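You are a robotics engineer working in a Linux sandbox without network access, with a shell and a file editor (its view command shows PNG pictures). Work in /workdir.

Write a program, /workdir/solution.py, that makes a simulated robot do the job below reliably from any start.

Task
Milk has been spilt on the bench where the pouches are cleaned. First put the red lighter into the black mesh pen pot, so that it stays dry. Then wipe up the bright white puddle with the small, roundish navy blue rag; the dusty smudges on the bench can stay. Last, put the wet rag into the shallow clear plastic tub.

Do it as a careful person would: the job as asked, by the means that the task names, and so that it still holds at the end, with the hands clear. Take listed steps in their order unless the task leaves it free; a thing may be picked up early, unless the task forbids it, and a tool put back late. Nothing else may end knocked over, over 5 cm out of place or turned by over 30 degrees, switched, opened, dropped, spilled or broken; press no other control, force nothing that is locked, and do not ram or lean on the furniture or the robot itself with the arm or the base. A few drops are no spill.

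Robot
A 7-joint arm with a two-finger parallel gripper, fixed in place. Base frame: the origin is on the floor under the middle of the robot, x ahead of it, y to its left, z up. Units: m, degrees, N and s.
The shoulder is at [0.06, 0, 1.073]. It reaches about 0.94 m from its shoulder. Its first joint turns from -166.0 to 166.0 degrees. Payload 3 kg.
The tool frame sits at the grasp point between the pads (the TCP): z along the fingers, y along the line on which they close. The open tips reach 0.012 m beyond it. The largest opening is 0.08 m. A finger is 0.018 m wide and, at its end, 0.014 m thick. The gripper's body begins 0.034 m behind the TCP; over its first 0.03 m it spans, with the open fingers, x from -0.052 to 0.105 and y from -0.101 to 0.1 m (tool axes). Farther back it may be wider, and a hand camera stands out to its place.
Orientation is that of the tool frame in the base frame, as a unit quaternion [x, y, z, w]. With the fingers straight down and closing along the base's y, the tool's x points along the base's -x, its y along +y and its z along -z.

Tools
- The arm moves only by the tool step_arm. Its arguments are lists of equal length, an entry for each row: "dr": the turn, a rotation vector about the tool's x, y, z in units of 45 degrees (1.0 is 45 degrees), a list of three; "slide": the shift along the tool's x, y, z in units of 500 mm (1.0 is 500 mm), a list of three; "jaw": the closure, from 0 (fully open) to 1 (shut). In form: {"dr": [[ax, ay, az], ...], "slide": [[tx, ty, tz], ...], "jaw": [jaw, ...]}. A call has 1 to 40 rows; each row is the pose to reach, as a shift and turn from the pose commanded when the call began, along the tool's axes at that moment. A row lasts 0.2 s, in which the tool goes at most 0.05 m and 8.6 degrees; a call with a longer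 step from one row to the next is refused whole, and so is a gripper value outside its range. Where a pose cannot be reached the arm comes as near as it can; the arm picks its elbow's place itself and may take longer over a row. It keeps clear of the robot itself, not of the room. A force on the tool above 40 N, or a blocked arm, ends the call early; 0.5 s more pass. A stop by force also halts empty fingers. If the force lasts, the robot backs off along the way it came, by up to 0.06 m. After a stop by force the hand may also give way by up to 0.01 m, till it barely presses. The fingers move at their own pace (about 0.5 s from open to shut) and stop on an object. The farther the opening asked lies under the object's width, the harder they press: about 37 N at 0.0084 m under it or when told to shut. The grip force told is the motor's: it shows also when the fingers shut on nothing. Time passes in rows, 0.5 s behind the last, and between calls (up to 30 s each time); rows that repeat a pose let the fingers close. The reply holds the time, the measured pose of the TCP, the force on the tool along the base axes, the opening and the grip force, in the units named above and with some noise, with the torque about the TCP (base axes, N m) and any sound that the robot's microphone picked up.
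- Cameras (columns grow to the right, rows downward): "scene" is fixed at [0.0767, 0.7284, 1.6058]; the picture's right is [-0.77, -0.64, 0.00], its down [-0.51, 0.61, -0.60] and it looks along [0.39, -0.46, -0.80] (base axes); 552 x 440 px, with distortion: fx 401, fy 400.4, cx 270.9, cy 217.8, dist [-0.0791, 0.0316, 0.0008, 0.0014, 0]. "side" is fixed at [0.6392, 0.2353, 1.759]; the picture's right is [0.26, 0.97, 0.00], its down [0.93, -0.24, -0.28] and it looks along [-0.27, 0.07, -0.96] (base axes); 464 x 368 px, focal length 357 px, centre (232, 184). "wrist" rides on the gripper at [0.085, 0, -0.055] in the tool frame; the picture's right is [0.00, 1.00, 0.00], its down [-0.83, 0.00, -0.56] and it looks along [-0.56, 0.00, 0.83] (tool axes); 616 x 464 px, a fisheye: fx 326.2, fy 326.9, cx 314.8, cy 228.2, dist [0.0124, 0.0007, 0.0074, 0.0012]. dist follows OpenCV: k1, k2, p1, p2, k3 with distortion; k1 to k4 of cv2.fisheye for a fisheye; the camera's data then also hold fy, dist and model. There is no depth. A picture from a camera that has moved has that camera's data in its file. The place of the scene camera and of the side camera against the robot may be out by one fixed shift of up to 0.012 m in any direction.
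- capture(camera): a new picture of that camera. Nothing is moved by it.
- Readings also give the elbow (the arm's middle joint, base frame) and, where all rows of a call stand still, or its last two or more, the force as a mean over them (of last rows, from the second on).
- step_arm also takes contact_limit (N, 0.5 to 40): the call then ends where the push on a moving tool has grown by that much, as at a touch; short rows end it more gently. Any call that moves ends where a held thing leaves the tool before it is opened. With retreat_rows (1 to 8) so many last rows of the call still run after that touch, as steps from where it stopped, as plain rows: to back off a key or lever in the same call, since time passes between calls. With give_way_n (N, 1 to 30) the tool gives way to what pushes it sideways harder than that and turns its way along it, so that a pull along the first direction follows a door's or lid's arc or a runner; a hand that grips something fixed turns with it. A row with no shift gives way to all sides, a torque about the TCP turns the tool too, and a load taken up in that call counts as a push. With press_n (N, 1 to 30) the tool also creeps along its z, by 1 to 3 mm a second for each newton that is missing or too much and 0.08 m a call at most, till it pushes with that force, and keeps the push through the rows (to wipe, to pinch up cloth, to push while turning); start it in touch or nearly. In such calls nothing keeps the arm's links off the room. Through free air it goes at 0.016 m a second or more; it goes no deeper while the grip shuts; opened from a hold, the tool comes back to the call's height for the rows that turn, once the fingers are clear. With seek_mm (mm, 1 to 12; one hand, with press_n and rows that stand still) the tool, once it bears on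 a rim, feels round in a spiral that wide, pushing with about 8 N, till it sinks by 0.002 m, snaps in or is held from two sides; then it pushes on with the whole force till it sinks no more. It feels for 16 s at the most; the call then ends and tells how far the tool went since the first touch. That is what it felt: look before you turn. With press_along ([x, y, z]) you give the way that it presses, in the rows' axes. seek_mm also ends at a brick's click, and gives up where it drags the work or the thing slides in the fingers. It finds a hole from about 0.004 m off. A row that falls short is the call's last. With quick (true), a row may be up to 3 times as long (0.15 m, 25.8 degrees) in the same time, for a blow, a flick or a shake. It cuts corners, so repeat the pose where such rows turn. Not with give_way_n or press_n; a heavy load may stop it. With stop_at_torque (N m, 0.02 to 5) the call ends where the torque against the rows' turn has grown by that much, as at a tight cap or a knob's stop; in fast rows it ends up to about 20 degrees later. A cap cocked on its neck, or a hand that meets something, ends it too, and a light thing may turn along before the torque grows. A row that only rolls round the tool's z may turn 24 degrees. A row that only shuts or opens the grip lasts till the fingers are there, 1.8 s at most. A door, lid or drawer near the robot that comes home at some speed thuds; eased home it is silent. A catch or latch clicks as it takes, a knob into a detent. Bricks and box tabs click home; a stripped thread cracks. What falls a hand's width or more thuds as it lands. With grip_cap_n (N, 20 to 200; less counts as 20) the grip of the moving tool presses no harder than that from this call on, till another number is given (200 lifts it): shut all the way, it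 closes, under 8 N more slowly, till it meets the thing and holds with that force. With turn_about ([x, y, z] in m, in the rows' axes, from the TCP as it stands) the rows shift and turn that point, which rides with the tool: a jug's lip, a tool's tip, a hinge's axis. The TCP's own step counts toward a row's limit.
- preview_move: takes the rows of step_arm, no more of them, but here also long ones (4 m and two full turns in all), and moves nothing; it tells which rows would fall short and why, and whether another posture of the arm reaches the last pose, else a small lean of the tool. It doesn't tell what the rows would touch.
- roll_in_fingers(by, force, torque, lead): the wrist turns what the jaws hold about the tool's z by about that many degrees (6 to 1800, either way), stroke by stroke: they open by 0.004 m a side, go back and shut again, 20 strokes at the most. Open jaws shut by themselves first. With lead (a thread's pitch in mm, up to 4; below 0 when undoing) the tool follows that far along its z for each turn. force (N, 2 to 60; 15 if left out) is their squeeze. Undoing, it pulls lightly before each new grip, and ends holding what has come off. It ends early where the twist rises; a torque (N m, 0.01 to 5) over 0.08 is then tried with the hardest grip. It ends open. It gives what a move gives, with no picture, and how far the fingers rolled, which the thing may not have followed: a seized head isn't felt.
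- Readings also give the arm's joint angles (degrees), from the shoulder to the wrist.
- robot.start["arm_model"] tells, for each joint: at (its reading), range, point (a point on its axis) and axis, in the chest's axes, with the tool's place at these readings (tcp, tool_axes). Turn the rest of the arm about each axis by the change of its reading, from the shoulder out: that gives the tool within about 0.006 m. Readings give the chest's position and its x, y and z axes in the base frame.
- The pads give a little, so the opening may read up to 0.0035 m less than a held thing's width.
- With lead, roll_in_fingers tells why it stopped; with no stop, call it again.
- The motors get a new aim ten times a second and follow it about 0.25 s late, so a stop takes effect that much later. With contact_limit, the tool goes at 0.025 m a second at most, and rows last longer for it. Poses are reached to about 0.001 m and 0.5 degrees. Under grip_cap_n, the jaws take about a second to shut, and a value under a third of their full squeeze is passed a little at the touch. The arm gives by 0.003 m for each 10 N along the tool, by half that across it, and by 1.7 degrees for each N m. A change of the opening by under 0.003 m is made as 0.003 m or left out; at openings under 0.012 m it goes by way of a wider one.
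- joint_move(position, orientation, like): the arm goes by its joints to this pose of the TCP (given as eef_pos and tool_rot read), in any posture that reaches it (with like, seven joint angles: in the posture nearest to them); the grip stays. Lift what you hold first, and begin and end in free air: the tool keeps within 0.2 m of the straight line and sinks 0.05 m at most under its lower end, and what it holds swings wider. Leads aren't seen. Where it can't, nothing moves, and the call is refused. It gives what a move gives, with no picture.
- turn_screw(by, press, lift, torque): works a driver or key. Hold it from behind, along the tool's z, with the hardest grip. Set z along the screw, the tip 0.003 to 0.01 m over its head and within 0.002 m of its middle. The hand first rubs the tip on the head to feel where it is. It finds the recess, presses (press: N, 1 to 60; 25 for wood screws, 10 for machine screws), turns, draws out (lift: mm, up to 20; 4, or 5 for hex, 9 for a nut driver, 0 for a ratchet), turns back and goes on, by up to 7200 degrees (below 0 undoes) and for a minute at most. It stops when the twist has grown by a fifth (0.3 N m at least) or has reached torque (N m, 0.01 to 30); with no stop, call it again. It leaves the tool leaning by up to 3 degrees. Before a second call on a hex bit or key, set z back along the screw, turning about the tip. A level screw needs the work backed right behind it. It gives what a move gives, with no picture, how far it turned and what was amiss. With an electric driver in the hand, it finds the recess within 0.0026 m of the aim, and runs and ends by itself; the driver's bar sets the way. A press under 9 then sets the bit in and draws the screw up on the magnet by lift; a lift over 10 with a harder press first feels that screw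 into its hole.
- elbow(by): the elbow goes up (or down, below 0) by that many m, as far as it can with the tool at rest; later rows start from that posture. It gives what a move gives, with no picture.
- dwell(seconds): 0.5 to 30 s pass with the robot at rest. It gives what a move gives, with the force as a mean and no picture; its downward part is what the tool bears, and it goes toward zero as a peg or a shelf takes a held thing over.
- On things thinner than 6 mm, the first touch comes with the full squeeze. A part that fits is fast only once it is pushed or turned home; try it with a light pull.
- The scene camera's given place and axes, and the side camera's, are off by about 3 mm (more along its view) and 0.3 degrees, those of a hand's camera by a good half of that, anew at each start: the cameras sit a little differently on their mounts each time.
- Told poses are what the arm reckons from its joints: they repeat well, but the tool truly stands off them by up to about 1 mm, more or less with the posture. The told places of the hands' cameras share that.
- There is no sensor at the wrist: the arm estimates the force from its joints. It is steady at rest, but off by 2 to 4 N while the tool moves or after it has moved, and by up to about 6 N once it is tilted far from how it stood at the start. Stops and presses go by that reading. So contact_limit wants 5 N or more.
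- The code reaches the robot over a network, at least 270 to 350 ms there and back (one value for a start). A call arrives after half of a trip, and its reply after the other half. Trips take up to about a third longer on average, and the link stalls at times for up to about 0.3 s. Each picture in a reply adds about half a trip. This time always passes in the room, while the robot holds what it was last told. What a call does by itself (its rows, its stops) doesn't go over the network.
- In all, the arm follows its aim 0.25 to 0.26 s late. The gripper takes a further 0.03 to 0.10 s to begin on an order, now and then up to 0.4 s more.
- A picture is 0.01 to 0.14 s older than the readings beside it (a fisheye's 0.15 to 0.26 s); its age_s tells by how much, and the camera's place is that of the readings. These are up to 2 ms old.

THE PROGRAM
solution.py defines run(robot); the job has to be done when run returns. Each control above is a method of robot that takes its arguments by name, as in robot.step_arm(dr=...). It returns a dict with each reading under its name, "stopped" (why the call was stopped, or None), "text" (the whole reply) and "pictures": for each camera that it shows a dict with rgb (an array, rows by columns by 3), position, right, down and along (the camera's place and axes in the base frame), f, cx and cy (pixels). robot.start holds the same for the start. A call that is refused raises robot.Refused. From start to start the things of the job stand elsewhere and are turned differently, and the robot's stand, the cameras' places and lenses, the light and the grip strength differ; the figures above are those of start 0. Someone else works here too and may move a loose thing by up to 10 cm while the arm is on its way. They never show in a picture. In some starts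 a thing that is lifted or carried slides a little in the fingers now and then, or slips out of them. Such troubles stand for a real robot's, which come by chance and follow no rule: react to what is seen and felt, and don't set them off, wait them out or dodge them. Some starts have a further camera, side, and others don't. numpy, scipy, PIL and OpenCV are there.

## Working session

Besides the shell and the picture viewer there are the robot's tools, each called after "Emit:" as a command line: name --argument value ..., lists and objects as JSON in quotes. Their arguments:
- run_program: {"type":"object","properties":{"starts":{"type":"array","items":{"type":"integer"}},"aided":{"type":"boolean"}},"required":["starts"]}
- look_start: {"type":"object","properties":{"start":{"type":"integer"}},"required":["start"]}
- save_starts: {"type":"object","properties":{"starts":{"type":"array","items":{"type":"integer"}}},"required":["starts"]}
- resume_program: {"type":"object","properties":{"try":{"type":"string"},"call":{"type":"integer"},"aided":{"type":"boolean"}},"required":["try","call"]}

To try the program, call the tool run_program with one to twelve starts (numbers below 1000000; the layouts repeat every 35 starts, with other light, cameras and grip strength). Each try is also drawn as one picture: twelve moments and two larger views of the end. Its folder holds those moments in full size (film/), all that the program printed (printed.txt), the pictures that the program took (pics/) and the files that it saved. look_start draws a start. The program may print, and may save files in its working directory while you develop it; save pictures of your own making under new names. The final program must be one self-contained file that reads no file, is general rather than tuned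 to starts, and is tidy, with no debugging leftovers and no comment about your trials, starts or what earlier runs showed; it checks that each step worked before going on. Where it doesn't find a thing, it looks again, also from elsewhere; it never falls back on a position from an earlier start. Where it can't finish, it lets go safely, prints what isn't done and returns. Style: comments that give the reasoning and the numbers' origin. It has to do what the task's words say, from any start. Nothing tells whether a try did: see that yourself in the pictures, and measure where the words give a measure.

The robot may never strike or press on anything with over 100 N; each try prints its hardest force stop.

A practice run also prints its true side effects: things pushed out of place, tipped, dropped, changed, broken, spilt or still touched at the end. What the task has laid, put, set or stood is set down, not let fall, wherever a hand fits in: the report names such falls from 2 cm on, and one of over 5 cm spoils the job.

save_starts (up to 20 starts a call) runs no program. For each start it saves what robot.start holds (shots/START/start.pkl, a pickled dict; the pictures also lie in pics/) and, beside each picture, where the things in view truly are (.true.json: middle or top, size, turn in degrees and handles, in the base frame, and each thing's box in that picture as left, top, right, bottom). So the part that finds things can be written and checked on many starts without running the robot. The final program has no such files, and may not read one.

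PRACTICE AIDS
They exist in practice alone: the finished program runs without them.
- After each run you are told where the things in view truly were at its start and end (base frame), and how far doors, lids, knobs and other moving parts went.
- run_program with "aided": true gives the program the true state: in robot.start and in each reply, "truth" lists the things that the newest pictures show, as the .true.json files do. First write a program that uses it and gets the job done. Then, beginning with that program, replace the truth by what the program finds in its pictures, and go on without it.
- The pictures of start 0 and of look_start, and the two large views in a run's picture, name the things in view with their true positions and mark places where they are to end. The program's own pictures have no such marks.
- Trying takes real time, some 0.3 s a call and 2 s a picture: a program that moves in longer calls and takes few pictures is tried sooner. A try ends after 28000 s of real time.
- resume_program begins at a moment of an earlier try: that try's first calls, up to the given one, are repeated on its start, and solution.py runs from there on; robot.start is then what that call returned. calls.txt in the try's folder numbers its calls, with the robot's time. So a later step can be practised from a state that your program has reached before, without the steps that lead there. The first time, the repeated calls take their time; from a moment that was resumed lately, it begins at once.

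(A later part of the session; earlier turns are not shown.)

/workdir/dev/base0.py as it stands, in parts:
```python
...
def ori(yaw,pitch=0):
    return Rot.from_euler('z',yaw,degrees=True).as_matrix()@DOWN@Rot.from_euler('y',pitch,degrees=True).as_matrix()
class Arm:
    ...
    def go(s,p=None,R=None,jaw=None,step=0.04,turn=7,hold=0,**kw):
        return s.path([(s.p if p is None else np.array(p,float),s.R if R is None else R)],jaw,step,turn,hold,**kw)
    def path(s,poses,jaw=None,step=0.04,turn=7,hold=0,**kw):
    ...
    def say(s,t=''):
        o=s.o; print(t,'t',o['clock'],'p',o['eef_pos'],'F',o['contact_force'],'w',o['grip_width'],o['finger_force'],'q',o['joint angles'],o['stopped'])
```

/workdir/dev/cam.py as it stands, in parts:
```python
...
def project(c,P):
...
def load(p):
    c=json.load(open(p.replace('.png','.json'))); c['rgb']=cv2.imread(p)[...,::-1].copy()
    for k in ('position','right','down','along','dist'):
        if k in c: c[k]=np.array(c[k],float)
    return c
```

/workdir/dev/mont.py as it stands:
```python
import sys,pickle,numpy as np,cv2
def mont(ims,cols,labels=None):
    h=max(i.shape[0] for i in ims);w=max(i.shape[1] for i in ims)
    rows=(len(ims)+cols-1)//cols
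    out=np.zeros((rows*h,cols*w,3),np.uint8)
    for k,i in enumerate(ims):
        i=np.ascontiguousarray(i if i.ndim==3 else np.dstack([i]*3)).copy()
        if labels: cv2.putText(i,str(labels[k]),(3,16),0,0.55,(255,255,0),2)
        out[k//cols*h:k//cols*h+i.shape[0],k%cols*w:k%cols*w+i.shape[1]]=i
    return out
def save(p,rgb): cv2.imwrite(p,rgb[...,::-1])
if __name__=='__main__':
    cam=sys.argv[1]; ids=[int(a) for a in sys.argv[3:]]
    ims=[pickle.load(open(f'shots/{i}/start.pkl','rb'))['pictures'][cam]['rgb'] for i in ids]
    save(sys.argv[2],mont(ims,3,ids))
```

View /workdir/dev/a.png

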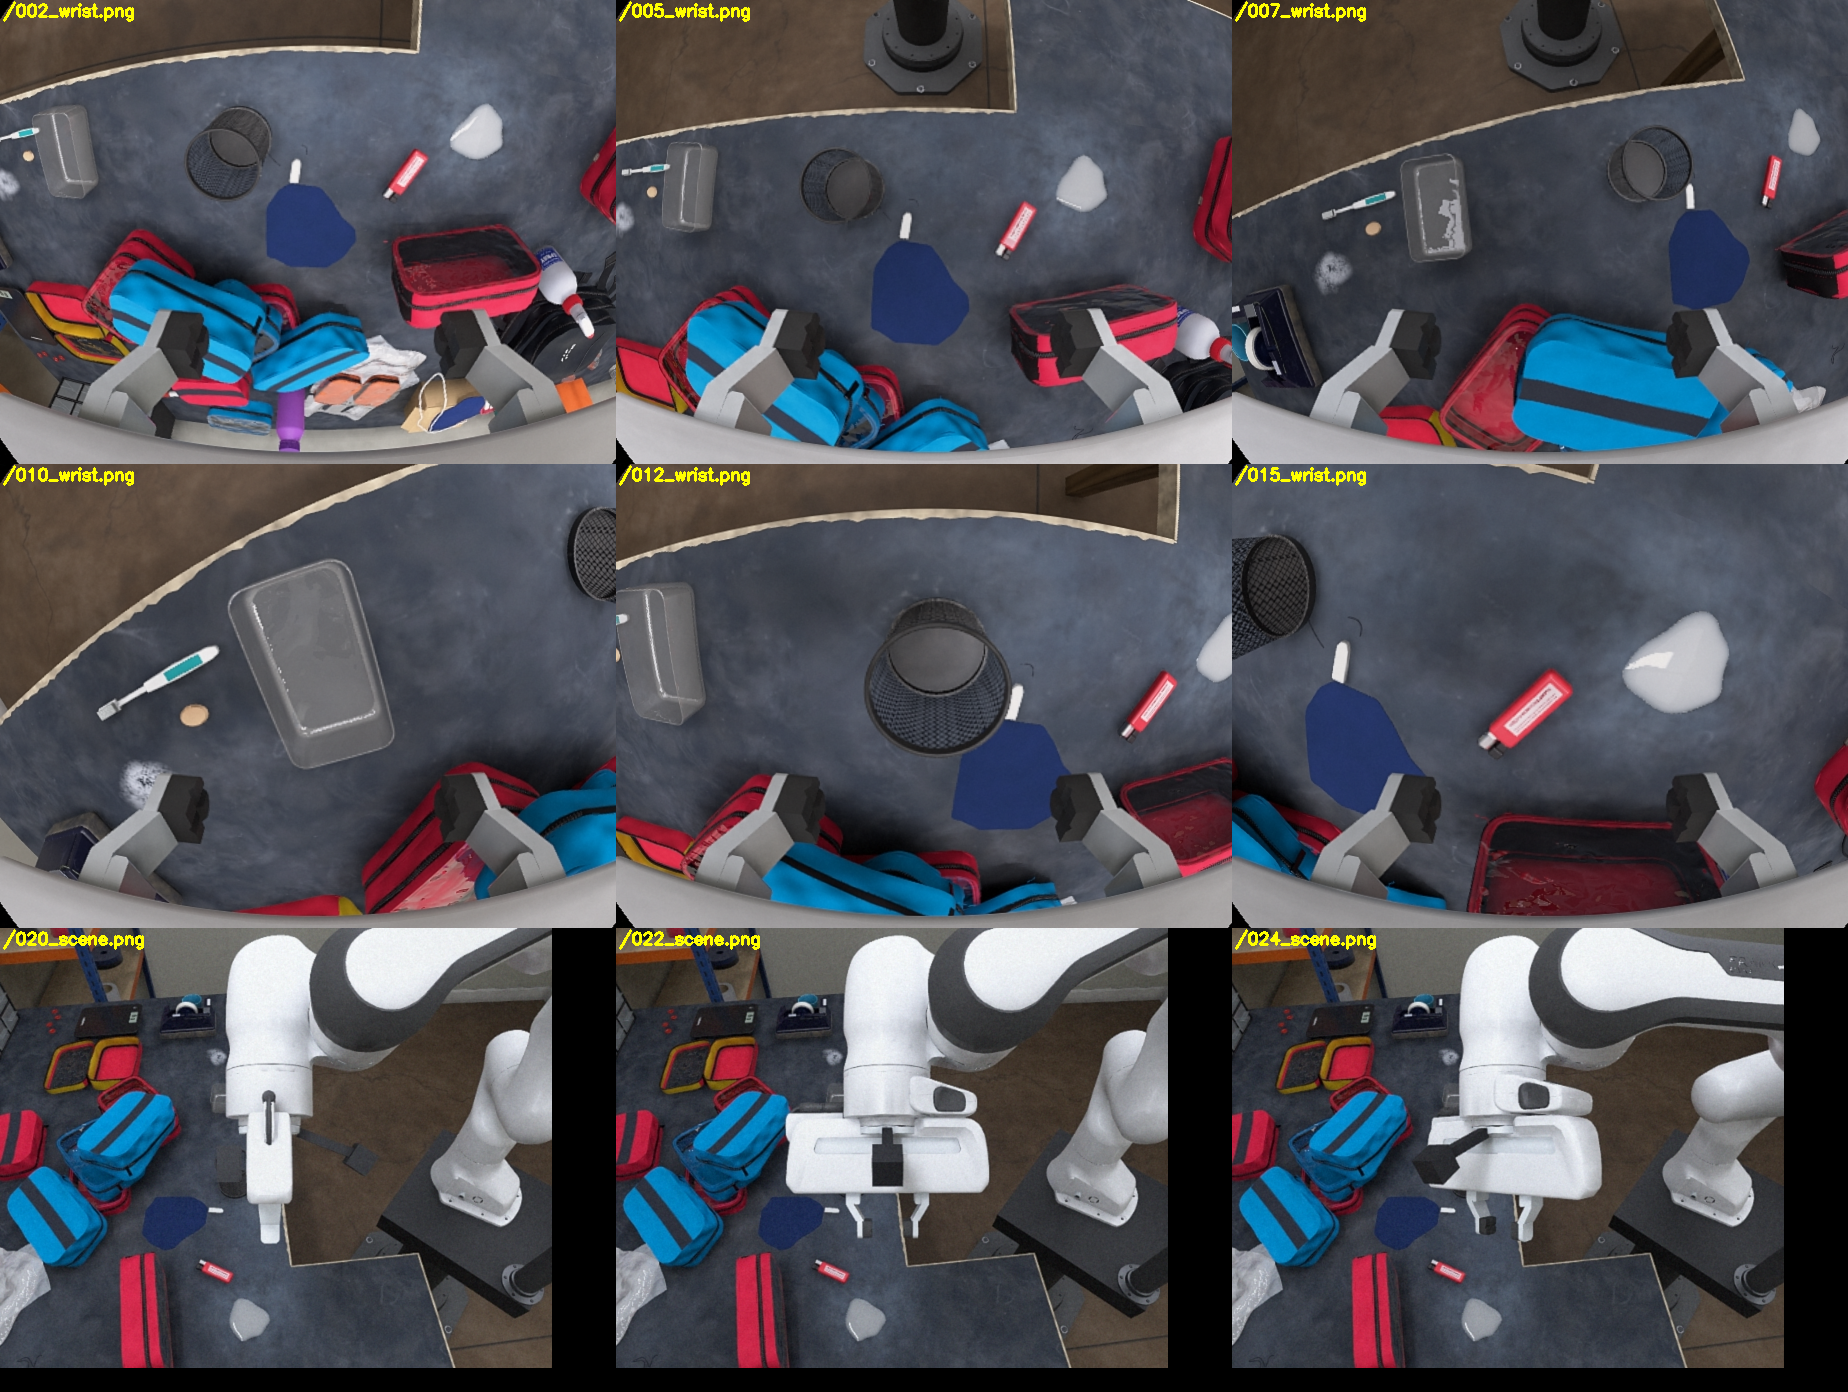

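```bash
cd /workdir/dev; python3 -c "
from cam import *
ims=[]
for f,k in (('020',0),('022',1)):
    c=load(f'../runs/002_start0/pics/{f}_scene.png')
    z=c['down']; y=c['along']; x=np.cross(y,z)
    P=np.array([0.199,0.583,1.223])
    U,V=np.meshgrid(np.arange(-0.15,0.2,0.0005),np.arange(-0.36,0.04,0.0005))
    uv=project(c,P+U[...,None]*(-x)+V[...,None]*z).astype(np.float32)
    im=cv2.remap(c['rgb'],uv[...,0],uv[...,1],cv2.INTER_CUBIC); im=(255*(im/255.)**0.6).astype(np.uint8)
    for u in range(-140,200,20): im[:,int((u+150)*2)]=(255,0,0) if u%100==0 else (0,160,0)
    for v in range(-340,40,20): im[int((v+360)*2)]=(255,0,0) if v%100==0 else (0,160,0)
    ims.append(im)
save('a.png',mont(ims,2))"
grep -o "{'name[^}]*}" ../runs/002_start0/printed.txt | sort -u | cut -c1-260
```

```text
{'name': "tailor's chalk", 'centre': [0.464, 0.465, 0.763], 'size': [0.034, 0.012, 0.006], 'yaw': 35.0, 'tilt': 0, 'foot_top_z': [0.76, 0.766]}
{'name': 'black-lined red pouch', 'centre': [0.38, 0.723, 0.828], 'corners': [[0.479, 0.686, 0.793], [0.321, 0.808, 0.792], [0.285, 0.762, 0.862], [0.443, 0.64, 0.863]], 'top_z': 0.898}
{'name': 'clear plastic tub', 'centre': [0.66, 0.185, 0.782], 'size': [0.13, 0.075, 0.045], 'yaw': -142.0, 'tilt': 0, 'foot_top_z': [0.76, 0.805]}
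{'name': 'cord end', 'centre': [0.087, 0.778, 0.762], 'size': [0.016, 0.008, 0.005], 'yaw': 22.0, 'tilt': 0, 'foot_top_z': [0.76, 0.765]}
{'name': 'deep teal pouch', 'centre': [0.718, 0.481, 0.87], 'corners': [[0.754, 0.598, 0.867], [0.628, 0.557, 0.858], [0.687, 0.367, 0.893], [0.804, 0.403, 0.872]], 'top_z': 0.92}
{'name': 'gas lighter', 'centre': [0.366, 0.572, 0.766], 'size': [0.081, 0.023, 0.012], 'yaw': -165.0, 'tilt': 0, 'foot_top_z': [0.76, 0.772]}
{'name': 'grey-lined red pouch', 'centre': [0.028, 0.815, 0.847], 'corners': [[0.093, 0.904, 0.835], [-0.082, 0.836, 0.852], [-0.04, 0.726, 0.85], [0.137, 0.793, 0.833]], 'top_z': 0.875}
{'name': 'grey-lined red pouch', 'centre': [0.028, 0.83, 0.79], 'corners': [[0.093, 0.919, 0.805], [-0.083, 0.852, 0.777], [-0.04, 0.741, 0.777], [0.136, 0.809, 0.795]], 'top_z': 0.817}
{'name': 'lighter key', 'centre': [0.399, 0.587, 0.766], 'moves': 'slides', 'axis': [-0.96, -0.27, 0.0], 'now': -0.0, 'shut_open': [0.0, 0.005]}
{'name': 'narrow teal pouch', 'centre': [0.707, 0.718, 0.81], 'corners': [[0.81, 0.772, 0.824], [0.613, 0.787, 0.806], [0.606, 0.661, 0.802], [0.8, 0.651, 0.804]], 'top_z': 0.863}
{'name': 'navy wiping rag', 'centre': [0.525, 0.543, 0.761], 'corners': [[0.524, 0.618, 0.761], [0.462, 0.526, 0.761], [0.504, 0.468, 0.761], [0.603, 0.532, 0.761]], 'top_z': 0.761, 'own_corners': [[0.46, 0.506, 0.761], [0.504, 0.468, 0.761], [0.603, 0.532, 0.
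{'name': 'pen pot', 'centre': [0.479, 0.381, 0.809], 'size': [0.08, 0.08, 0.098], 'yaw': 44.0, 'tilt': 0, 'foot_top_z': [0.76, 0.858]}
{'name': 'snippet of thread', 'centre': [0.435, 0.451, 0.76], 'corners': [[0.438, 0.459, 0.76], [0.433, 0.455, 0.76], [0.435, 0.444, 0.76], [0.438, 0.442, 0.76]], 'top_z': 0.76}
{'name': 'snippet of thread', 'centre': [0.473, 0.431, 0.76], 'corners': [[0.474, 0.446, 0.76], [0.474, 0.446, 0.76], [0.47, 0.416, 0.76], [0.47, 0.416, 0.76]], 'top_z': 0.761}
{'name': 'spray bottle', 'centre': [0.264, 0.897, 0.823], 'size': [0.067, 0.067, 0.126], 'yaw': 93.0, 'tilt': 0, 'foot_top_z': [0.76, 0.886]}
{'name': 'spray head', 'centre': [0.264, 0.912, 0.912], 'size': [0.074, 0.032, 0.051], 'yaw': 93.0, 'tilt': 0, 'foot_top_z': [0.886, 0.937]}
```

View /workdir/dev/a.png

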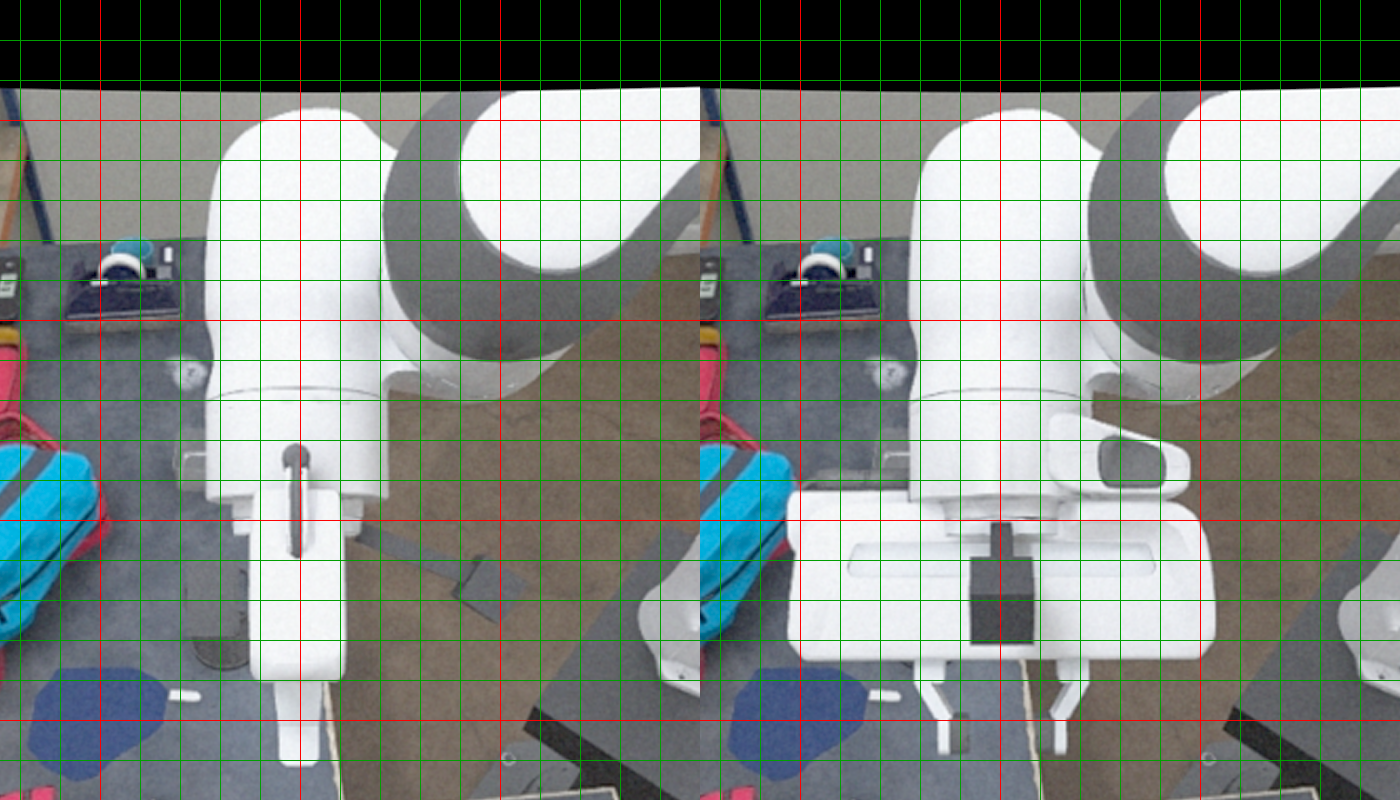

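```bash
cd /workdir; cat >> dev/base0.py <<'E'
def tr(o,n):
    for t in o.get('truth',[]):
        if t['name']==n: return t
E
cat dev/base0.py - > solution.py <<'E'
def run(robot):
    a=Arm(robot); t0=time.time()
    L=tr(robot.start,'gas lighter'); pot=np.array(tr(robot.start,'pen pot')['centre']); rag=np.array(tr(robot.start,'navy wiping rag')['centre'])
    def see(n,cam='side'):
        o=robot.capture(camera=cam); print('   ',tr(o,n),round(time.time()-t0))
    yaw=L['yaw']+180  # head-down test: fingers point to the head
    d=np.array([np.cos(np.radians(yaw)),np.sin(np.radians(yaw)),0])
    g=np.array(L['centre'])-d*0.033; g[2]=0.7765
    # camera side (+x) towards d
    R=ori(yaw+180,38)
    a.path([(np.array([0.38,0.4,1.05]),ori(100,0)),(g+[0,0,0.1],R)],jaw=0.45); a.say()
    a.go(g+[0,0,0.015],R); a.go(g-[0,0,0.008],R,contact_limit=5); a.say('touch')
    a.go(a.p+[0,0,0.002],R); a.say()
    a.go(jaw=1,hold=3); a.say('grip'); see('gas lighter','wrist')
    a.go(a.p+[0,0,0.12],R); a.say()
    R2=ori(yaw+180,-35)
    P=pot.copy(); P[2]=0.95
    a.go(P,R2); a.say(); see('gas lighter','wrist'); 
    P[2]=0.875; a.go(P,R2); a.say()
    P[2]=0.83; a.go(P,R2,contact_limit=5); a.say('pot'); see('gas lighter','scene');see('pen pot','wrist')
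    a.go(a.p+[0,0,0.006],R2)
    o=a.go(jaw=1-0.029/0.08,hold=3); print(o['text'])
    a.go(a.p+[0,0,0.1],R2); see('gas lighter','wrist')
    a.path([(np.array([0.5,0.45,1.0]),ori(100,0)),(rag+[0,0,0.22],ori(0,0))],jaw=0.4)
    a.go(rag+[0,0,0.03],ori(0,0)); a.say()
    a.go(rag+[0,0,0.0],ori(0,0),contact_limit=5); a.say('touch')
    a.go(hold=3,press_n=6); a.say()
    a.go(jaw=1,hold=6,press_n=6); a.say('pinch'); see('navy wiping rag','wrist')
    o=a.go(a.p+[0,0,0.12],ori(0,0),step=0.02); a.say(); see('navy wiping rag','wrist');see('navy wiping rag','scene')
E
```

```text
(no output)
```

Emit:
run_program --starts '[0]' --aided true

```text
start 0: the program ran to its end; ended at 53 s after 26 calls; force stops 1, the hardest at 40 N; side effects: rag is still touched; rag was laid on the spill, not wiped over it; picture: runs/003_start0/film.png
truly, at the start (base frame, m): gas lighter middle [0.366, 0.572, 0.766], turned -165.0 degrees; pen pot middle [0.479, 0.381, 0.809], turned 44.0 degrees; navy wiping rag middle [0.525, 0.543, 0.761], its own corners [[0.46, 0.506, 0.761], [0.504, 0.468, 0.761], [0.603, 0.532, 0.761], [0.524, 0.618, 0.761]], 100% lying open; clear plastic tub middle [0.66, 0.185, 0.782], turned -142.0 degrees
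truly, at the end (base frame, m): gas lighter middle [0.478, 0.38, 0.795], turned 176.0 degrees; pen pot middle [0.479, 0.381, 0.809], turned 44.0 degrees; navy wiping rag middle [0.521, 0.543, 0.856], its own corners [[0.47, 0.518, 0.86], [0.505, 0.545, 0.826], [0.597, 0.53, 0.856], [0.503, 0.552, 0.811]], 32% lying open; clear plastic tub middle [0.66, 0.185, 0.782], turned -142.0 degrees; tailor's chalk middle [0.464, 0.465, 0.763], turned 35.0 degrees; snippet of thread middle [0.473, 0.431, 0.76]; snippet of thread middle [0.435, 0.451, 0.76]; lighter key middle [0.506, 0.384, 0.771], slid to -0.0 (shut 0.0, open 0.005); deep teal pouch middle [0.718, 0.481, 0.87]; black-lined red pouch middle [0.38, 0.723, 0.828]; shallow teal pouch middle [0.755, 0.555, 0.82]; slim red pouch middle [0.745, 0.584, 0.778]; narrow teal pouch middle [0.707, 0.718, 0.81]; slim red pouch middle [0.813, 0.399, 0.818]; slim red pouch middle [0.813, 0.399, 0.779]; curl of cut thread middle [0.514, 0.933, 0.761]
truly, parts that move: lighter key slides from 0 (shut) to 5 (open) mm: -0 at the start, -0 to -0 on the way, -0 at the end
p_z': [0.776, 0.857]} 48
    {'name': 'pen pot', 'centre': [0.479, 0.381, 0.809], 'size': [0.08, 0.08, 0.098], 'yaw': 44.0, 'tilt': 0, 'foot_top_z': [0.76, 0.858]} 51
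clock: 27.3
eef_pos: [0.4795, 0.3808, 0.8571]
tool_rot: [0.945, 0.125, -0.298, 0.037]
contact_force: [0.8, 0.7, 0.0]
mean force: [0.68, 0.83, -0.05]
torque: [-0.45, 0.08, 0.03]
grip_width: 0.0293
finger_force: 0.0
joint angles: [11.4, 43.1, 31.9, 94.2, -5.9, 79.9, -150.4]
elbow: [0.3129, 0.0959, 1.2561]
joints allow a turn about the tool's z of: [290.0, -90.0]
chest position: [-0.0, -0.0001, 1.0728]
chest axes: [[1.0, 0.0, 0.0], [0.0, 1.0, 0.0], [0.0, 0.0, 1.0]]
stops so far: 1, the hardest at 40 N
    {'name': 'gas lighter', 'centre': [0.478, 0.38, 0.795], 'size': [0.081, 0.023, 0.012], 'yaw': 176.0, 'tilt': 42, 'foot_top_z': [0.764, 0.827]} 63
 t 38.1 p [0.5259, 0.5438, 0.7922] F [0.8, -0.8, 0.6] w 0.0483 0.1 q [45.3, 50.8, 5.1, 83.8, -5.8, 45.7, 52.5] None
touch t 40.1 p [0.5263, 0.5439, 0.7742] F [0.9, -0.9, 0.8] w 0.0483 0.0 q [45.1, 52.9, 5.3, 83.0, -5.6, 44.4, 52.2] stopped in row 1: the force on the tool changed by as much as was asked; the commanded pose now lies on the row's line, as far along as the tool got
 t 41.9 p [0.5259, 0.5436, 0.774] F [2.2, -0.7, 4.8] w 0.0483 0.0 q [45.2, 52.8, 5.2, 83.2, -5.7, 44.2, 52.3] None
pinch t 49.0 p [0.5259, 0.5435, 0.7741] F [1.3, -0.6, 5.9] w 0.003 13.8 q [45.4, 52.6, 5.0, 83.7, -5.9, 43.5, 52.6] None
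    {'name': 'navy wiping rag', 'centre': [0.526, 0.544, 0.765], 'corners': [[0.593, 0.566, 0.763], [0.478, 0.583, 0.761], [0.468, 0.514, 0.764], [0.599, 0.529, 0.777]], 'top_z': 0.784, 'own_corners': [[0.468, 0.514, 0.764], [0.51, 0.491, 0.761], [0.599, 0.529, 0.777], [0.526, 0.597, 0.761]], 'lies_open': 0.75} 119
 t 51.8 p [0.5259, 0.543, 0.8904] F [1.3, 0.0, -0.1] w 0.003 14.3 q [44.7, 41.2, 5.9, 85.0, -4.7, 54.4, 51.9] None
    {'name': 'navy wiping rag', 'centre': [0.521, 0.544, 0.856], 'corners': [[0.587, 0.556, 0.843], [0.466, 0.564, 0.851], [0.47, 0.518, 0.861], [0.597, 0.532, 0.855]], 'top_z': 0.888, 'own_corners': [[0.47, 0.518, 0.861], [0.505, 0.544, 0.826], [0.597, 0.532, 0.855], [0.503, 0.552, 0.811]], 'lies_open': 0.32} 132
    {'name': 'navy wiping rag', 'centre': [0.521, 0.544, 0.856], 'corners': [[0.587, 0.556, 0.843], [0.466, 0.564, 0.851], [0.47, 0.519, 0.86], [0.597, 0.532, 0.856]], 'top_z': 0.888, 'own_corners': [[0.47, 0.519, 0.86], [0.505, 0.545, 0.826], [0.597, 0.532, 0.856], [0.503, 0.553, 0.811]], 'lies_open': 0.33} 135
```

```bash
cd /workdir; cut -c1-300 runs/003_start0/printed.txt | head -16; cat > dev/pics.py <<'E'
import sys,glob
from cam import *
f=sorted(glob.glob(f'/workdir/runs/{sys.argv[1]}*/pics/*.png'))
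f=[p for p in f if '/000_' not in p]
a=int(sys.argv[2]) if len(sys.argv)>2 else 0; b=int(sys.argv[3]) if len(sys.argv)>3 else None
print(len(f)); f=f[a:b]
ims=[load(p)['rgb'] for p in f]
m=mont(ims,3 if len(ims)<10 else 4 if len(ims)<17 else 6,[p.split('/')[-1] for p in f])
if m.shape[1]>1900: m=cv2.resize(m,None,fx=1900/m.shape[1],fy=1900/m.shape[1],interpolation=cv2.INTER_AREA)
save('/workdir/dev/a.png',m)
E
python3 dev/pics.py 003
```

```text
 t 6.8 p [0.3337, 0.5637, 0.8767] F [1.0, -2.0, -1.4] w 0.044 0.0 q [52.4, 26.1, 15.6, 118.3, -78.1, 36.0, -63.6] None
touch t 10.3 p [0.3346, 0.563, 0.7755] F [0.8, -0.2, -1.2] w 0.044 0.0 q [55.2, 39.3, 12.0, 112.4, -90.4, 34.6, -50.9] stopped in row 1: the force on the tool passed its limit at 40 N (the readings are from after the stop); the commanded pose is now the measured one
 t 11.4 p [0.3344, 0.5635, 0.7776] F [1.3, -0.6, -2.0] w 0.044 0.1 q [55.2, 39.0, 12.1, 112.6, -90.3, 34.5, -51.1] None
grip t 13.3 p [0.3344, 0.5635, 0.7773] F [1.4, -0.3, -2.0] w 0.0222 37.1 q [55.2, 39.1, 12.1, 112.5, -90.3, 34.5, -51.0] None
    {'name': 'gas lighter', 'centre': [0.366, 0.571, 0.766], 'size': [0.081, 0.023, 0.012], 'yaw': -165.0, 'tilt': 0, 'foot_top_z': [0.76, 0.772]} 23
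 t 15.6 p [0.3353, 0.5641, 0.897] F [-1.0, -0.4, -2.1] w 0.0222 36.7 q [51.3, 23.8, 16.8, 118.7, -75.1, 36.6, -67.0] None
 t 18.9 p [0.478, 0.38, 0.9501] F [0.4, 1.0, -0.1] w 0.0222 37.4 q [10.0, 35.0, 34.0, 92.4, -2.2, 89.3, -150.1] None
    {'name': 'gas lighter', 'centre': [0.477, 0.38, 0.915], 'size': [0.081, 0.023, 0.012], 'yaw': -165.0, 'tilt': 73, 'foot_top_z': [0.875, 0.956]} 37
 t 20.8 p [0.4792, 0.3819, 0.8746] F [1.1, 1.1, -0.3] w 0.0222 36.6 q [11.5, 41.4, 32.1, 94.0, -5.4, 81.5, -150.0] None
pot t 23.1 p [0.4793, 0.3815, 0.8509] F [0.4, 0.2, 2.2] w 0.0222 37.0 q [11.9, 43.6, 31.5, 94.1, -6.4, 79.4, -150.0] stopped in row 2: the force on the tool changed by as much as was asked; the commanded pose now lies on the row's line, as far along as the tool got
    {'name': 'gas lighter', 'centre': [0.479, 0.381, 0.817], 'size': [0.081, 0.023, 0.012], 'yaw': -166.0, 'tilt': 73, 'foot_top_z': [0.776, 0.857]} 48
    {'name': 'pen pot', 'centre': [0.479, 0.381, 0.809], 'size': [0.08, 0.08, 0.098], 'yaw': 44.0, 'tilt': 0, 'foot_top_z': [0.76, 0.858]} 51
clock: 27.3
eef_pos: [0.4795, 0.3808, 0.8571]
tool_rot: [0.945, 0.125, -0.298, 0.037]
contact_force: [0.8, 0.7, 0.0]
8
```

View /workdir/dev/a.png

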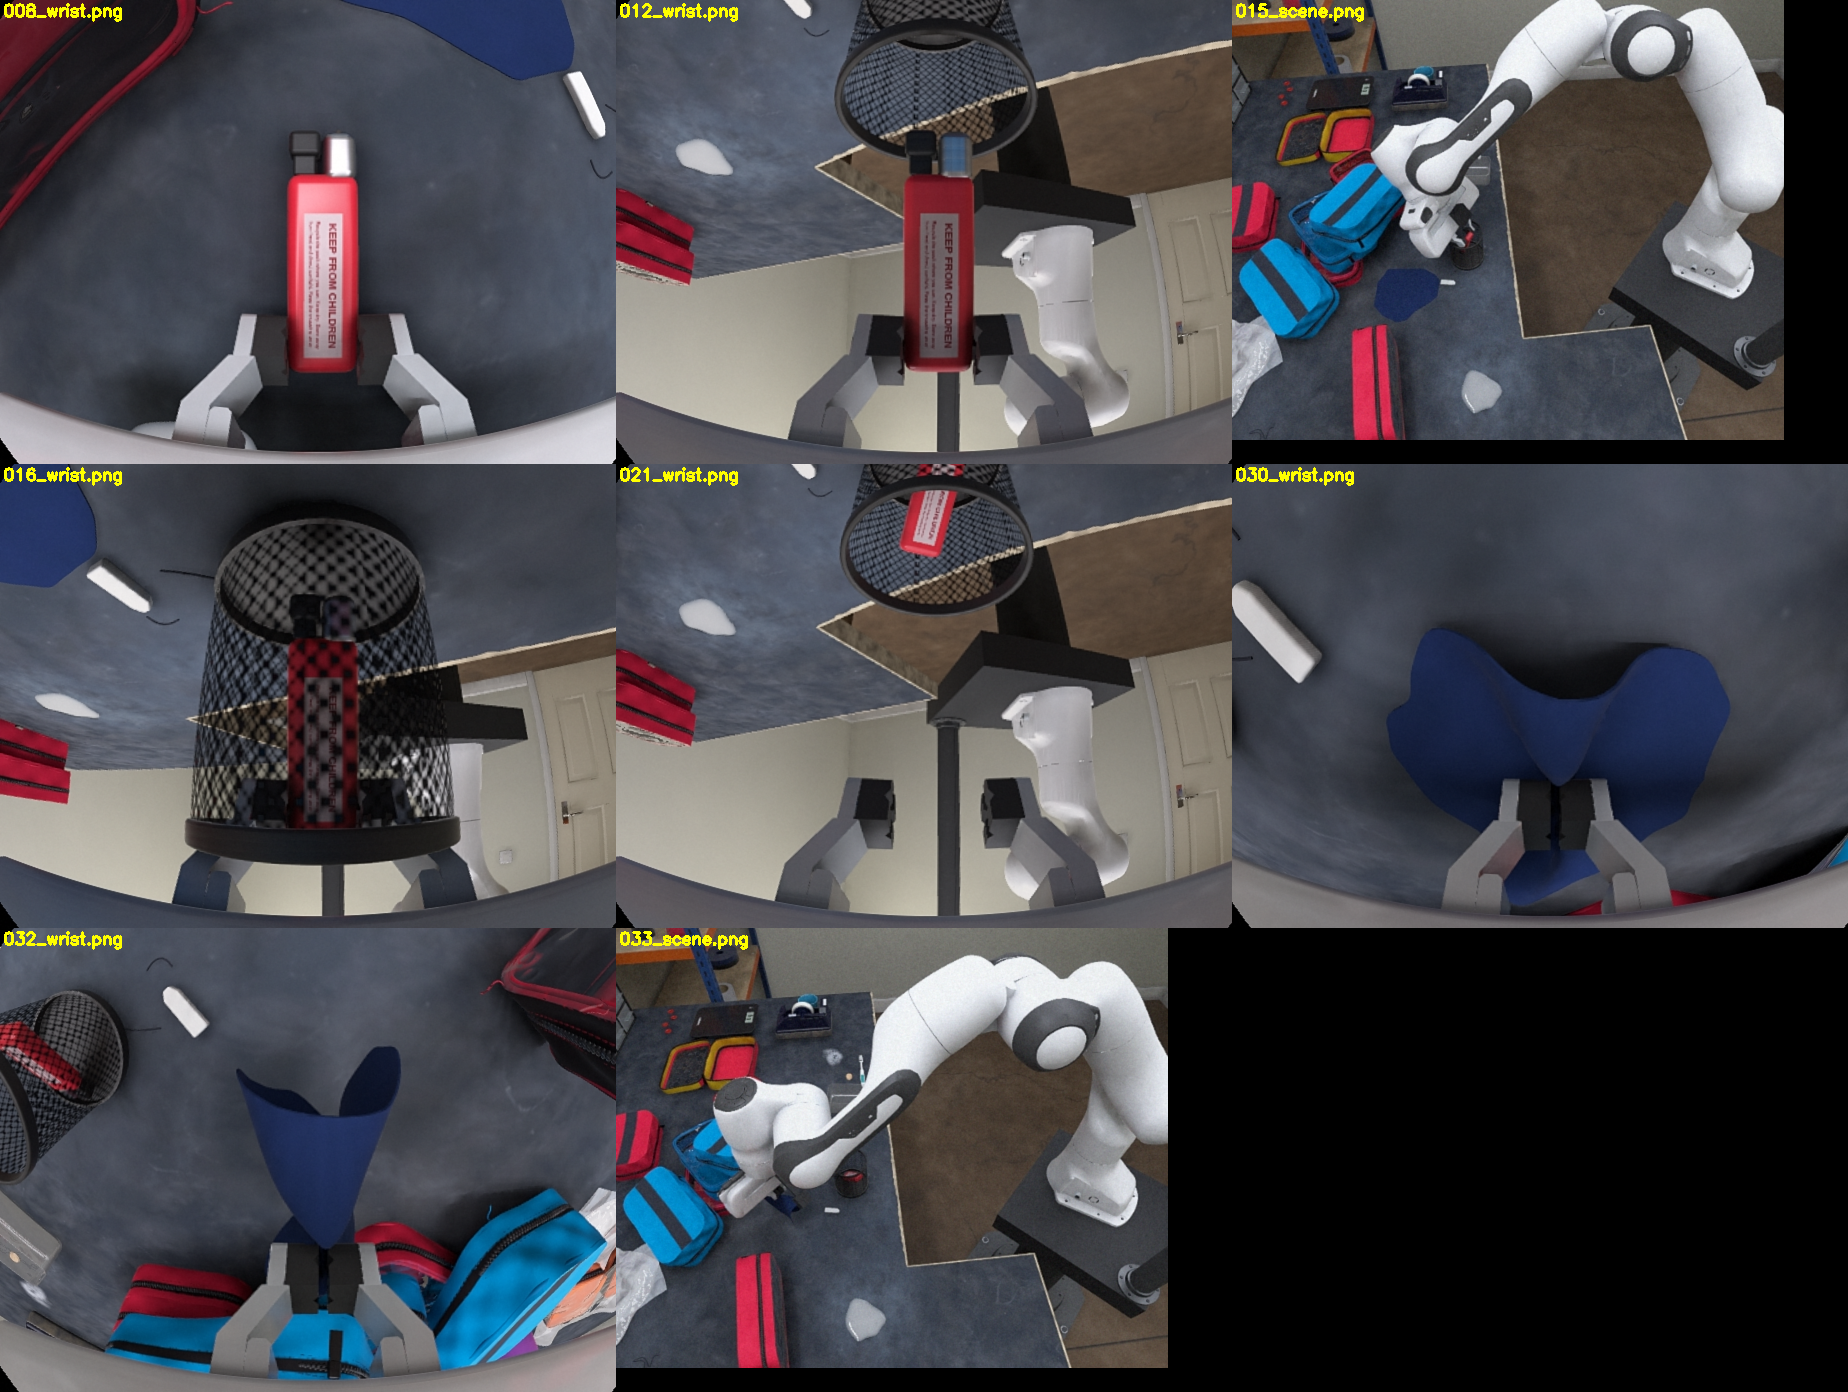

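```bash
cd /workdir; cat dev/base0.py - > solution.py <<'E'
def run(robot):
    a=Arm(robot); t0=time.time()
    def see(n='navy wiping rag',cam='side'):
        o=robot.capture(camera=cam); print('   ',tr(o,n),round(time.time()-t0))
    c=np.array([0.245,0.605,0.76]); R=ori(50,0); y=R[:,1]; x=R[:,0]; Z=np.array([0,0,1.])
    a.path([(np.array([0.4,0.54,0.93]),ori(25,0)),(c+Z*0.13,R)]); a.say(); see(cam='wrist')
    a.go(c+Z*0.05,R,step=0.01); see(cam='wrist')
    a.go(c+Z*0.02,R,step=0.01); a.go(hold=3,press_n=5); a.say(); see(cam='wrist')
    p=a.p.copy()
    a.path([(p+y*0.03,R),(p-y*0.03,R),(p,R)],step=0.01,press_n=5); a.say(); see(cam='wrist')
    a.go(c+Z*0.13,R,step=0.02); see(cam='wrist')
    a.go(c+Z*0.15-x*0.1,R); see(cam='wrist')
E
```

```text
(no output)
```

Emit:
resume_program --try "003_start0" --call 26 --aided true

```text
start 0: the program ran to its end; ended at 72 s after 13 calls; force stops 1, the hardest at 40 N; side effects: rag is still touched; rag was laid on the spill, not wiped over it; picture: runs/004_start0/film.png
truly, at the start (base frame, m): gas lighter middle [0.366, 0.572, 0.766], turned -165.0 degrees; pen pot middle [0.479, 0.381, 0.809], turned 44.0 degrees; navy wiping rag middle [0.525, 0.543, 0.761], its own corners [[0.46, 0.506, 0.761], [0.504, 0.468, 0.761], [0.603, 0.532, 0.761], [0.524, 0.618, 0.761]], 100% lying open; clear plastic tub middle [0.66, 0.185, 0.782], turned -142.0 degrees
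truly, at the end (base frame, m): gas lighter middle [0.478, 0.38, 0.795], turned 176.0 degrees; pen pot middle [0.479, 0.381, 0.809], turned 44.0 degrees; navy wiping rag middle [0.311, 0.676, 0.875], its own corners [[0.325, 0.63, 0.875], [0.3, 0.669, 0.846], [0.351, 0.704, 0.858], [0.3, 0.667, 0.831]], 29% lying open; clear plastic tub middle [0.66, 0.185, 0.782], turned -142.0 degrees; black-lined red pouch middle [0.38, 0.723, 0.828]; spray head middle [0.264, 0.912, 0.912], turned 93.0 degrees; spray bottle middle [0.264, 0.897, 0.823], turned 93.0 degrees; cord end middle [0.087, 0.778, 0.762], turned 22.0 degrees; snippet of thread middle [0.435, 0.451, 0.76]; tailor's chalk middle [0.464, 0.465, 0.763], turned 35.0 degrees; grey-lined red pouch middle [0.028, 0.815, 0.847]; snippet of thread middle [0.473, 0.431, 0.76]; grey-lined red pouch middle [0.028, 0.83, 0.79]; curl of cut thread middle [0.514, 0.933, 0.761]; lighter key middle [0.506, 0.384, 0.771], slid to -0.0 (shut 0.0, open 0.005); narrow teal pouch middle [0.707, 0.718, 0.81]
truly, parts that move: lighter key slides from 0 (shut) to 5 (open) mm: -0 at the start, -0 to -0 on the way, -0 at the end
 t 55.8 p [0.2449, 0.6053, 0.8908] F [1.5, -0.8, -0.6] w 0.003 12.9 q [54.6, 28.9, 19.7, 108.3, -13.2, 45.0, 31.6] None
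    {'name': 'navy wiping rag', 'centre': [0.248, 0.599, 0.856], 'corners': [[0.301, 0.652, 0.858], [0.272, 0.656, 0.835], [0.217, 0.55, 0.848], [0.262, 0.551, 0.856]], 'top_z': 0.887, 'own_corners': [[0.262, 0.551, 0.856], [0.233, 0.59, 0.825], [0.301, 0.652, 0.858], [0.226, 0.591, 0.81]], 'lies_open': 0.31} 17
    {'name': 'navy wiping rag', 'centre': [0.242, 0.604, 0.78], 'corners': [[0.288, 0.659, 0.77], [0.24, 0.663, 0.764], [0.192, 0.568, 0.771], [0.267, 0.556, 0.782]], 'top_z': 0.806, 'own_corners': [[0.272, 0.559, 0.773], [0.233, 0.59, 0.761], [0.288, 0.659, 0.77], [0.222, 0.595, 0.761]], 'lies_open': 0.53} 37
 t 63.0 p [0.2453, 0.6057, 0.7812] F [1.8, 1.4, 4.8] w 0.003 14.4 q [57.5, 41.2, 15.7, 106.5, -17.9, 34.5, 34.5] None
    {'name': 'navy wiping rag', 'centre': [0.241, 0.605, 0.766], 'corners': [[0.287, 0.653, 0.761], [0.239, 0.662, 0.761], [0.19, 0.57, 0.766], [0.281, 0.567, 0.764]], 'top_z': 0.778, 'own_corners': [[0.281, 0.567, 0.764], [0.23, 0.587, 0.761], [0.287, 0.653, 0.761], [0.221, 0.597, 0.761]], 'lies_open': 0.53} 61
 t 66.9 p [0.2463, 0.6044, 0.7755] F [3.3, -2.3, 5.6] w 0.003 13.3 q [58.2, 41.7, 15.0, 106.4, -18.4, 34.4, 35.1] None
    {'name': 'navy wiping rag', 'centre': [0.24, 0.603, 0.766], 'corners': [[0.285, 0.664, 0.764], [0.246, 0.671, 0.765], [0.187, 0.573, 0.768], [0.238, 0.545, 0.769]], 'top_z': 0.792, 'own_corners': [[0.238, 0.545, 0.769], [0.239, 0.575, 0.761], [0.285, 0.664, 0.764], [0.214, 0.601, 0.761]], 'lies_open': 0.56} 91
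    {'name': 'navy wiping rag', 'centre': [0.247, 0.599, 0.852], 'corners': [[0.3, 0.647, 0.849], [0.267, 0.658, 0.832], [0.217, 0.553, 0.835], [0.258, 0.552, 0.862]], 'top_z': 0.883, 'own_corners': [[0.258, 0.552, 0.851], [0.233, 0.591, 0.823], [0.3, 0.647, 0.849], [0.232, 0.588, 0.807]], 'lies_open': 0.33} 108
    {'name': 'navy wiping rag', 'centre': [0.312, 0.675, 0.875], 'corners': [[0.358, 0.699, 0.878], [0.314, 0.734, 0.855], [0.293, 0.624, 0.866], [0.326, 0.63, 0.876]], 'top_z': 0.907, 'own_corners': [[0.326, 0.63, 0.876], [0.301, 0.669, 0.846], [0.351, 0.704, 0.858], [0.303, 0.666, 0.831]], 'lies_open': 0.28} 122
```

```bash
cd /workdir; python3 dev/pics.py 004
```

```text
7
```

View /workdir/dev/a.png

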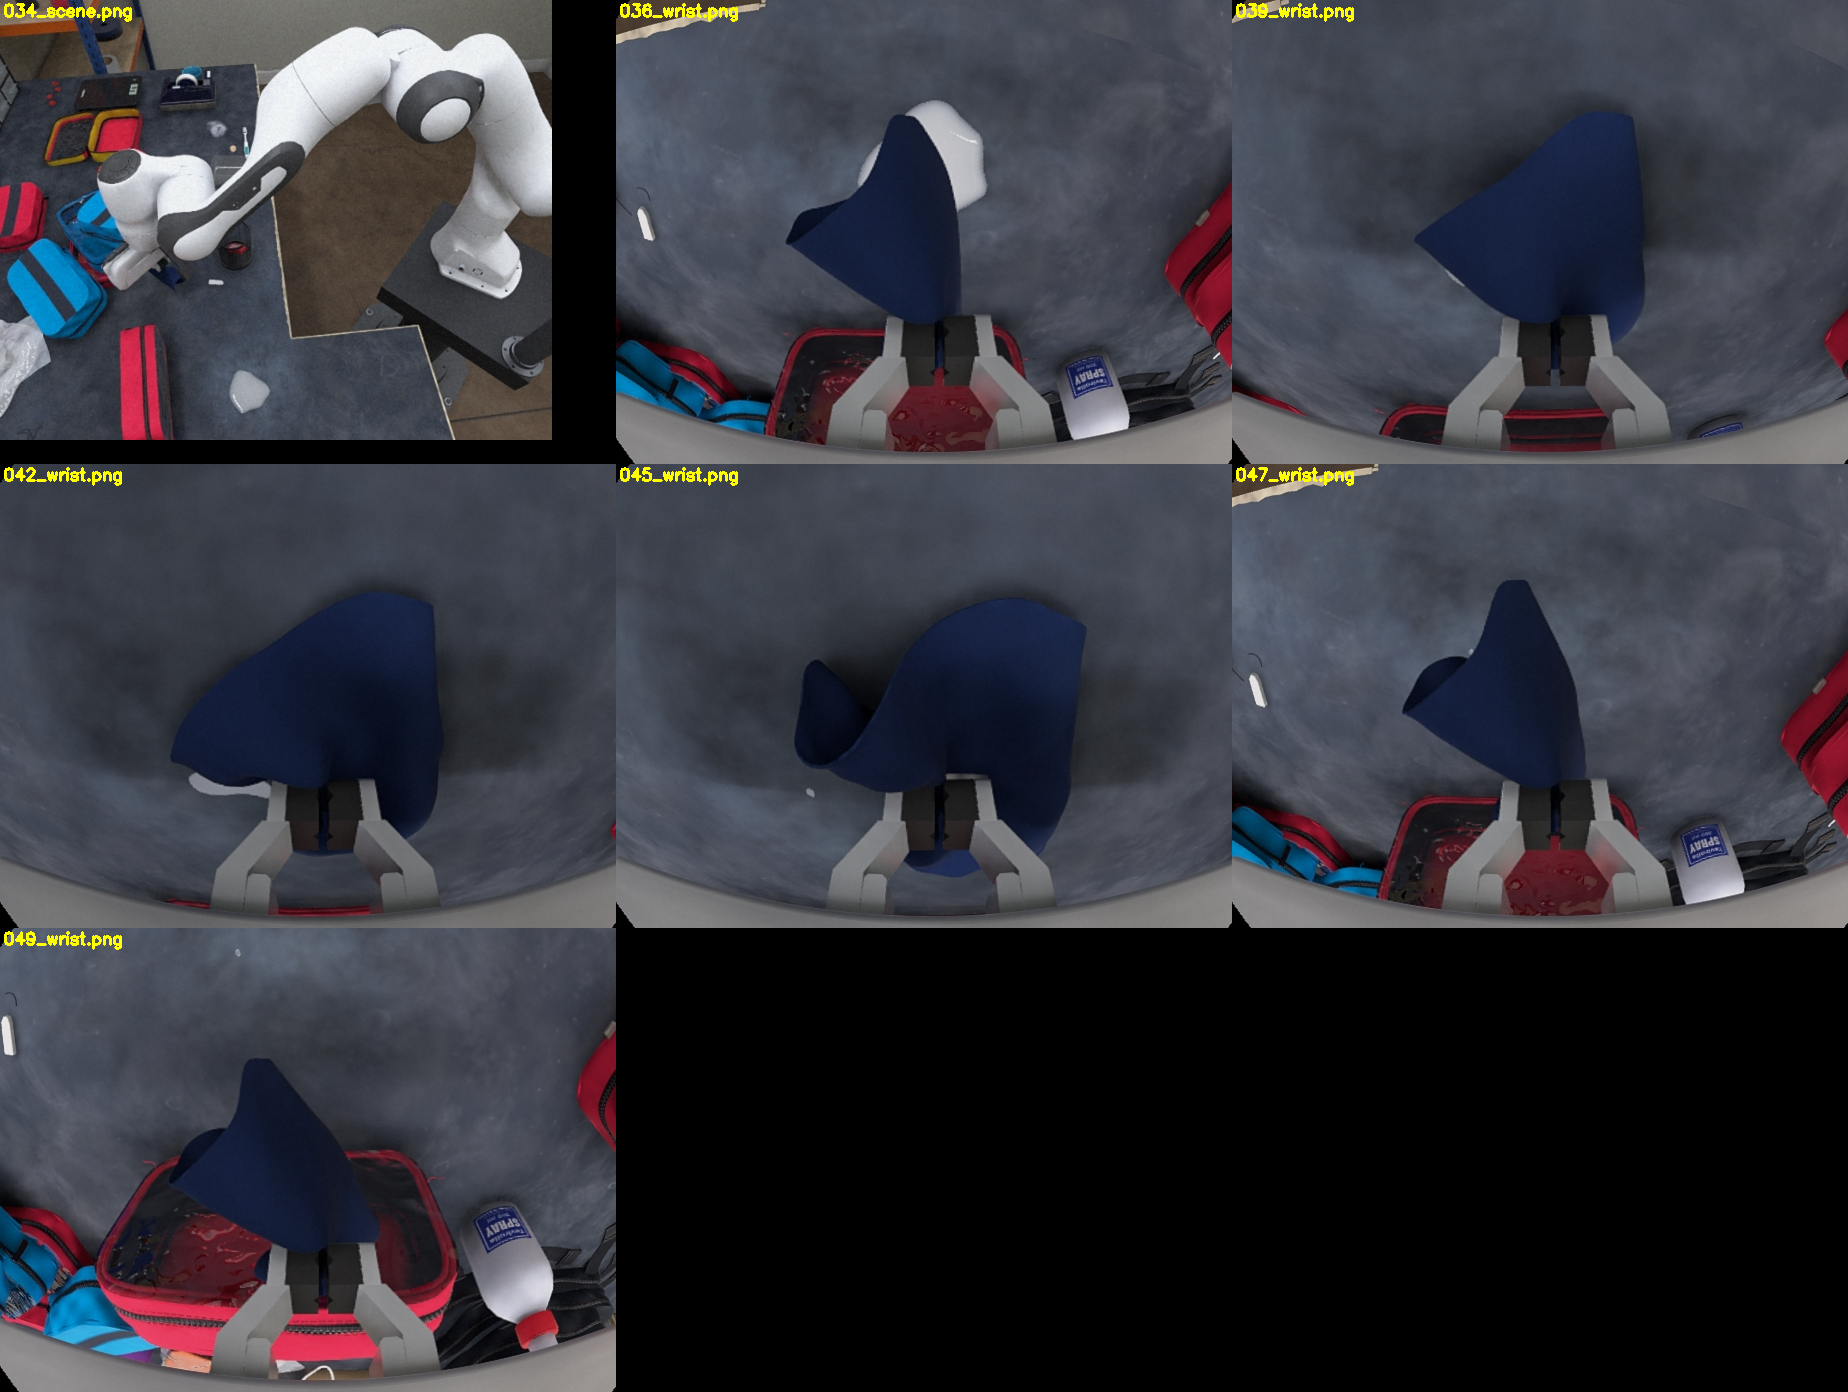

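```bash
cd /workdir; cat dev/base0.py - > solution.py <<'E'
def run(robot):
    a=Arm(robot); t0=time.time()
    def see(n='navy wiping rag',cam='side'):
        o=robot.capture(camera=cam); print('   ',tr(o,n),round(time.time()-t0))
    c=np.array([0.245,0.605,0.76]); R=ori(50,0); y=R[:,1]; x=R[:,0]; Z=np.array([0,0,1.])
    a.path([(np.array([0.4,0.54,0.93]),ori(25,0)),(c+Z*0.13+y*0.13,R)]); a.say()
    a.path([(c+Z*0.09+y*0.13,R),(c+Z*0.022+y*0.10,R)],step=0.012); a.go(hold=4,press_n=5); a.say(); see(cam='wrist')
    p=a.p.copy()
    a.path([(p-y*0.17,R)],step=0.012,press_n=5); a.say(); see(cam='wrist')
    a.go(a.p+Z*0.12,R,step=0.02); see(cam='wrist')
    tub=np.array([0.66,0.185,0.76]); R=ori(38,0)
    a.path([(a.p+Z*0.09,R),(tub+Z*0.22,R),(tub+Z*0.14,R)]); see(cam='wrist')
    a.go(tub+Z*0.07,R,step=0.01); see(cam='wrist')
    a.go(tub+Z*0.03,R,step=0.01); a.say(); see(cam='wrist')
    a.go(jaw=0.7,hold=3); a.go(tub+Z*0.15,R,step=0.02); see(cam='wrist'); see(cam='scene')
E
```

```text
(no output)
```

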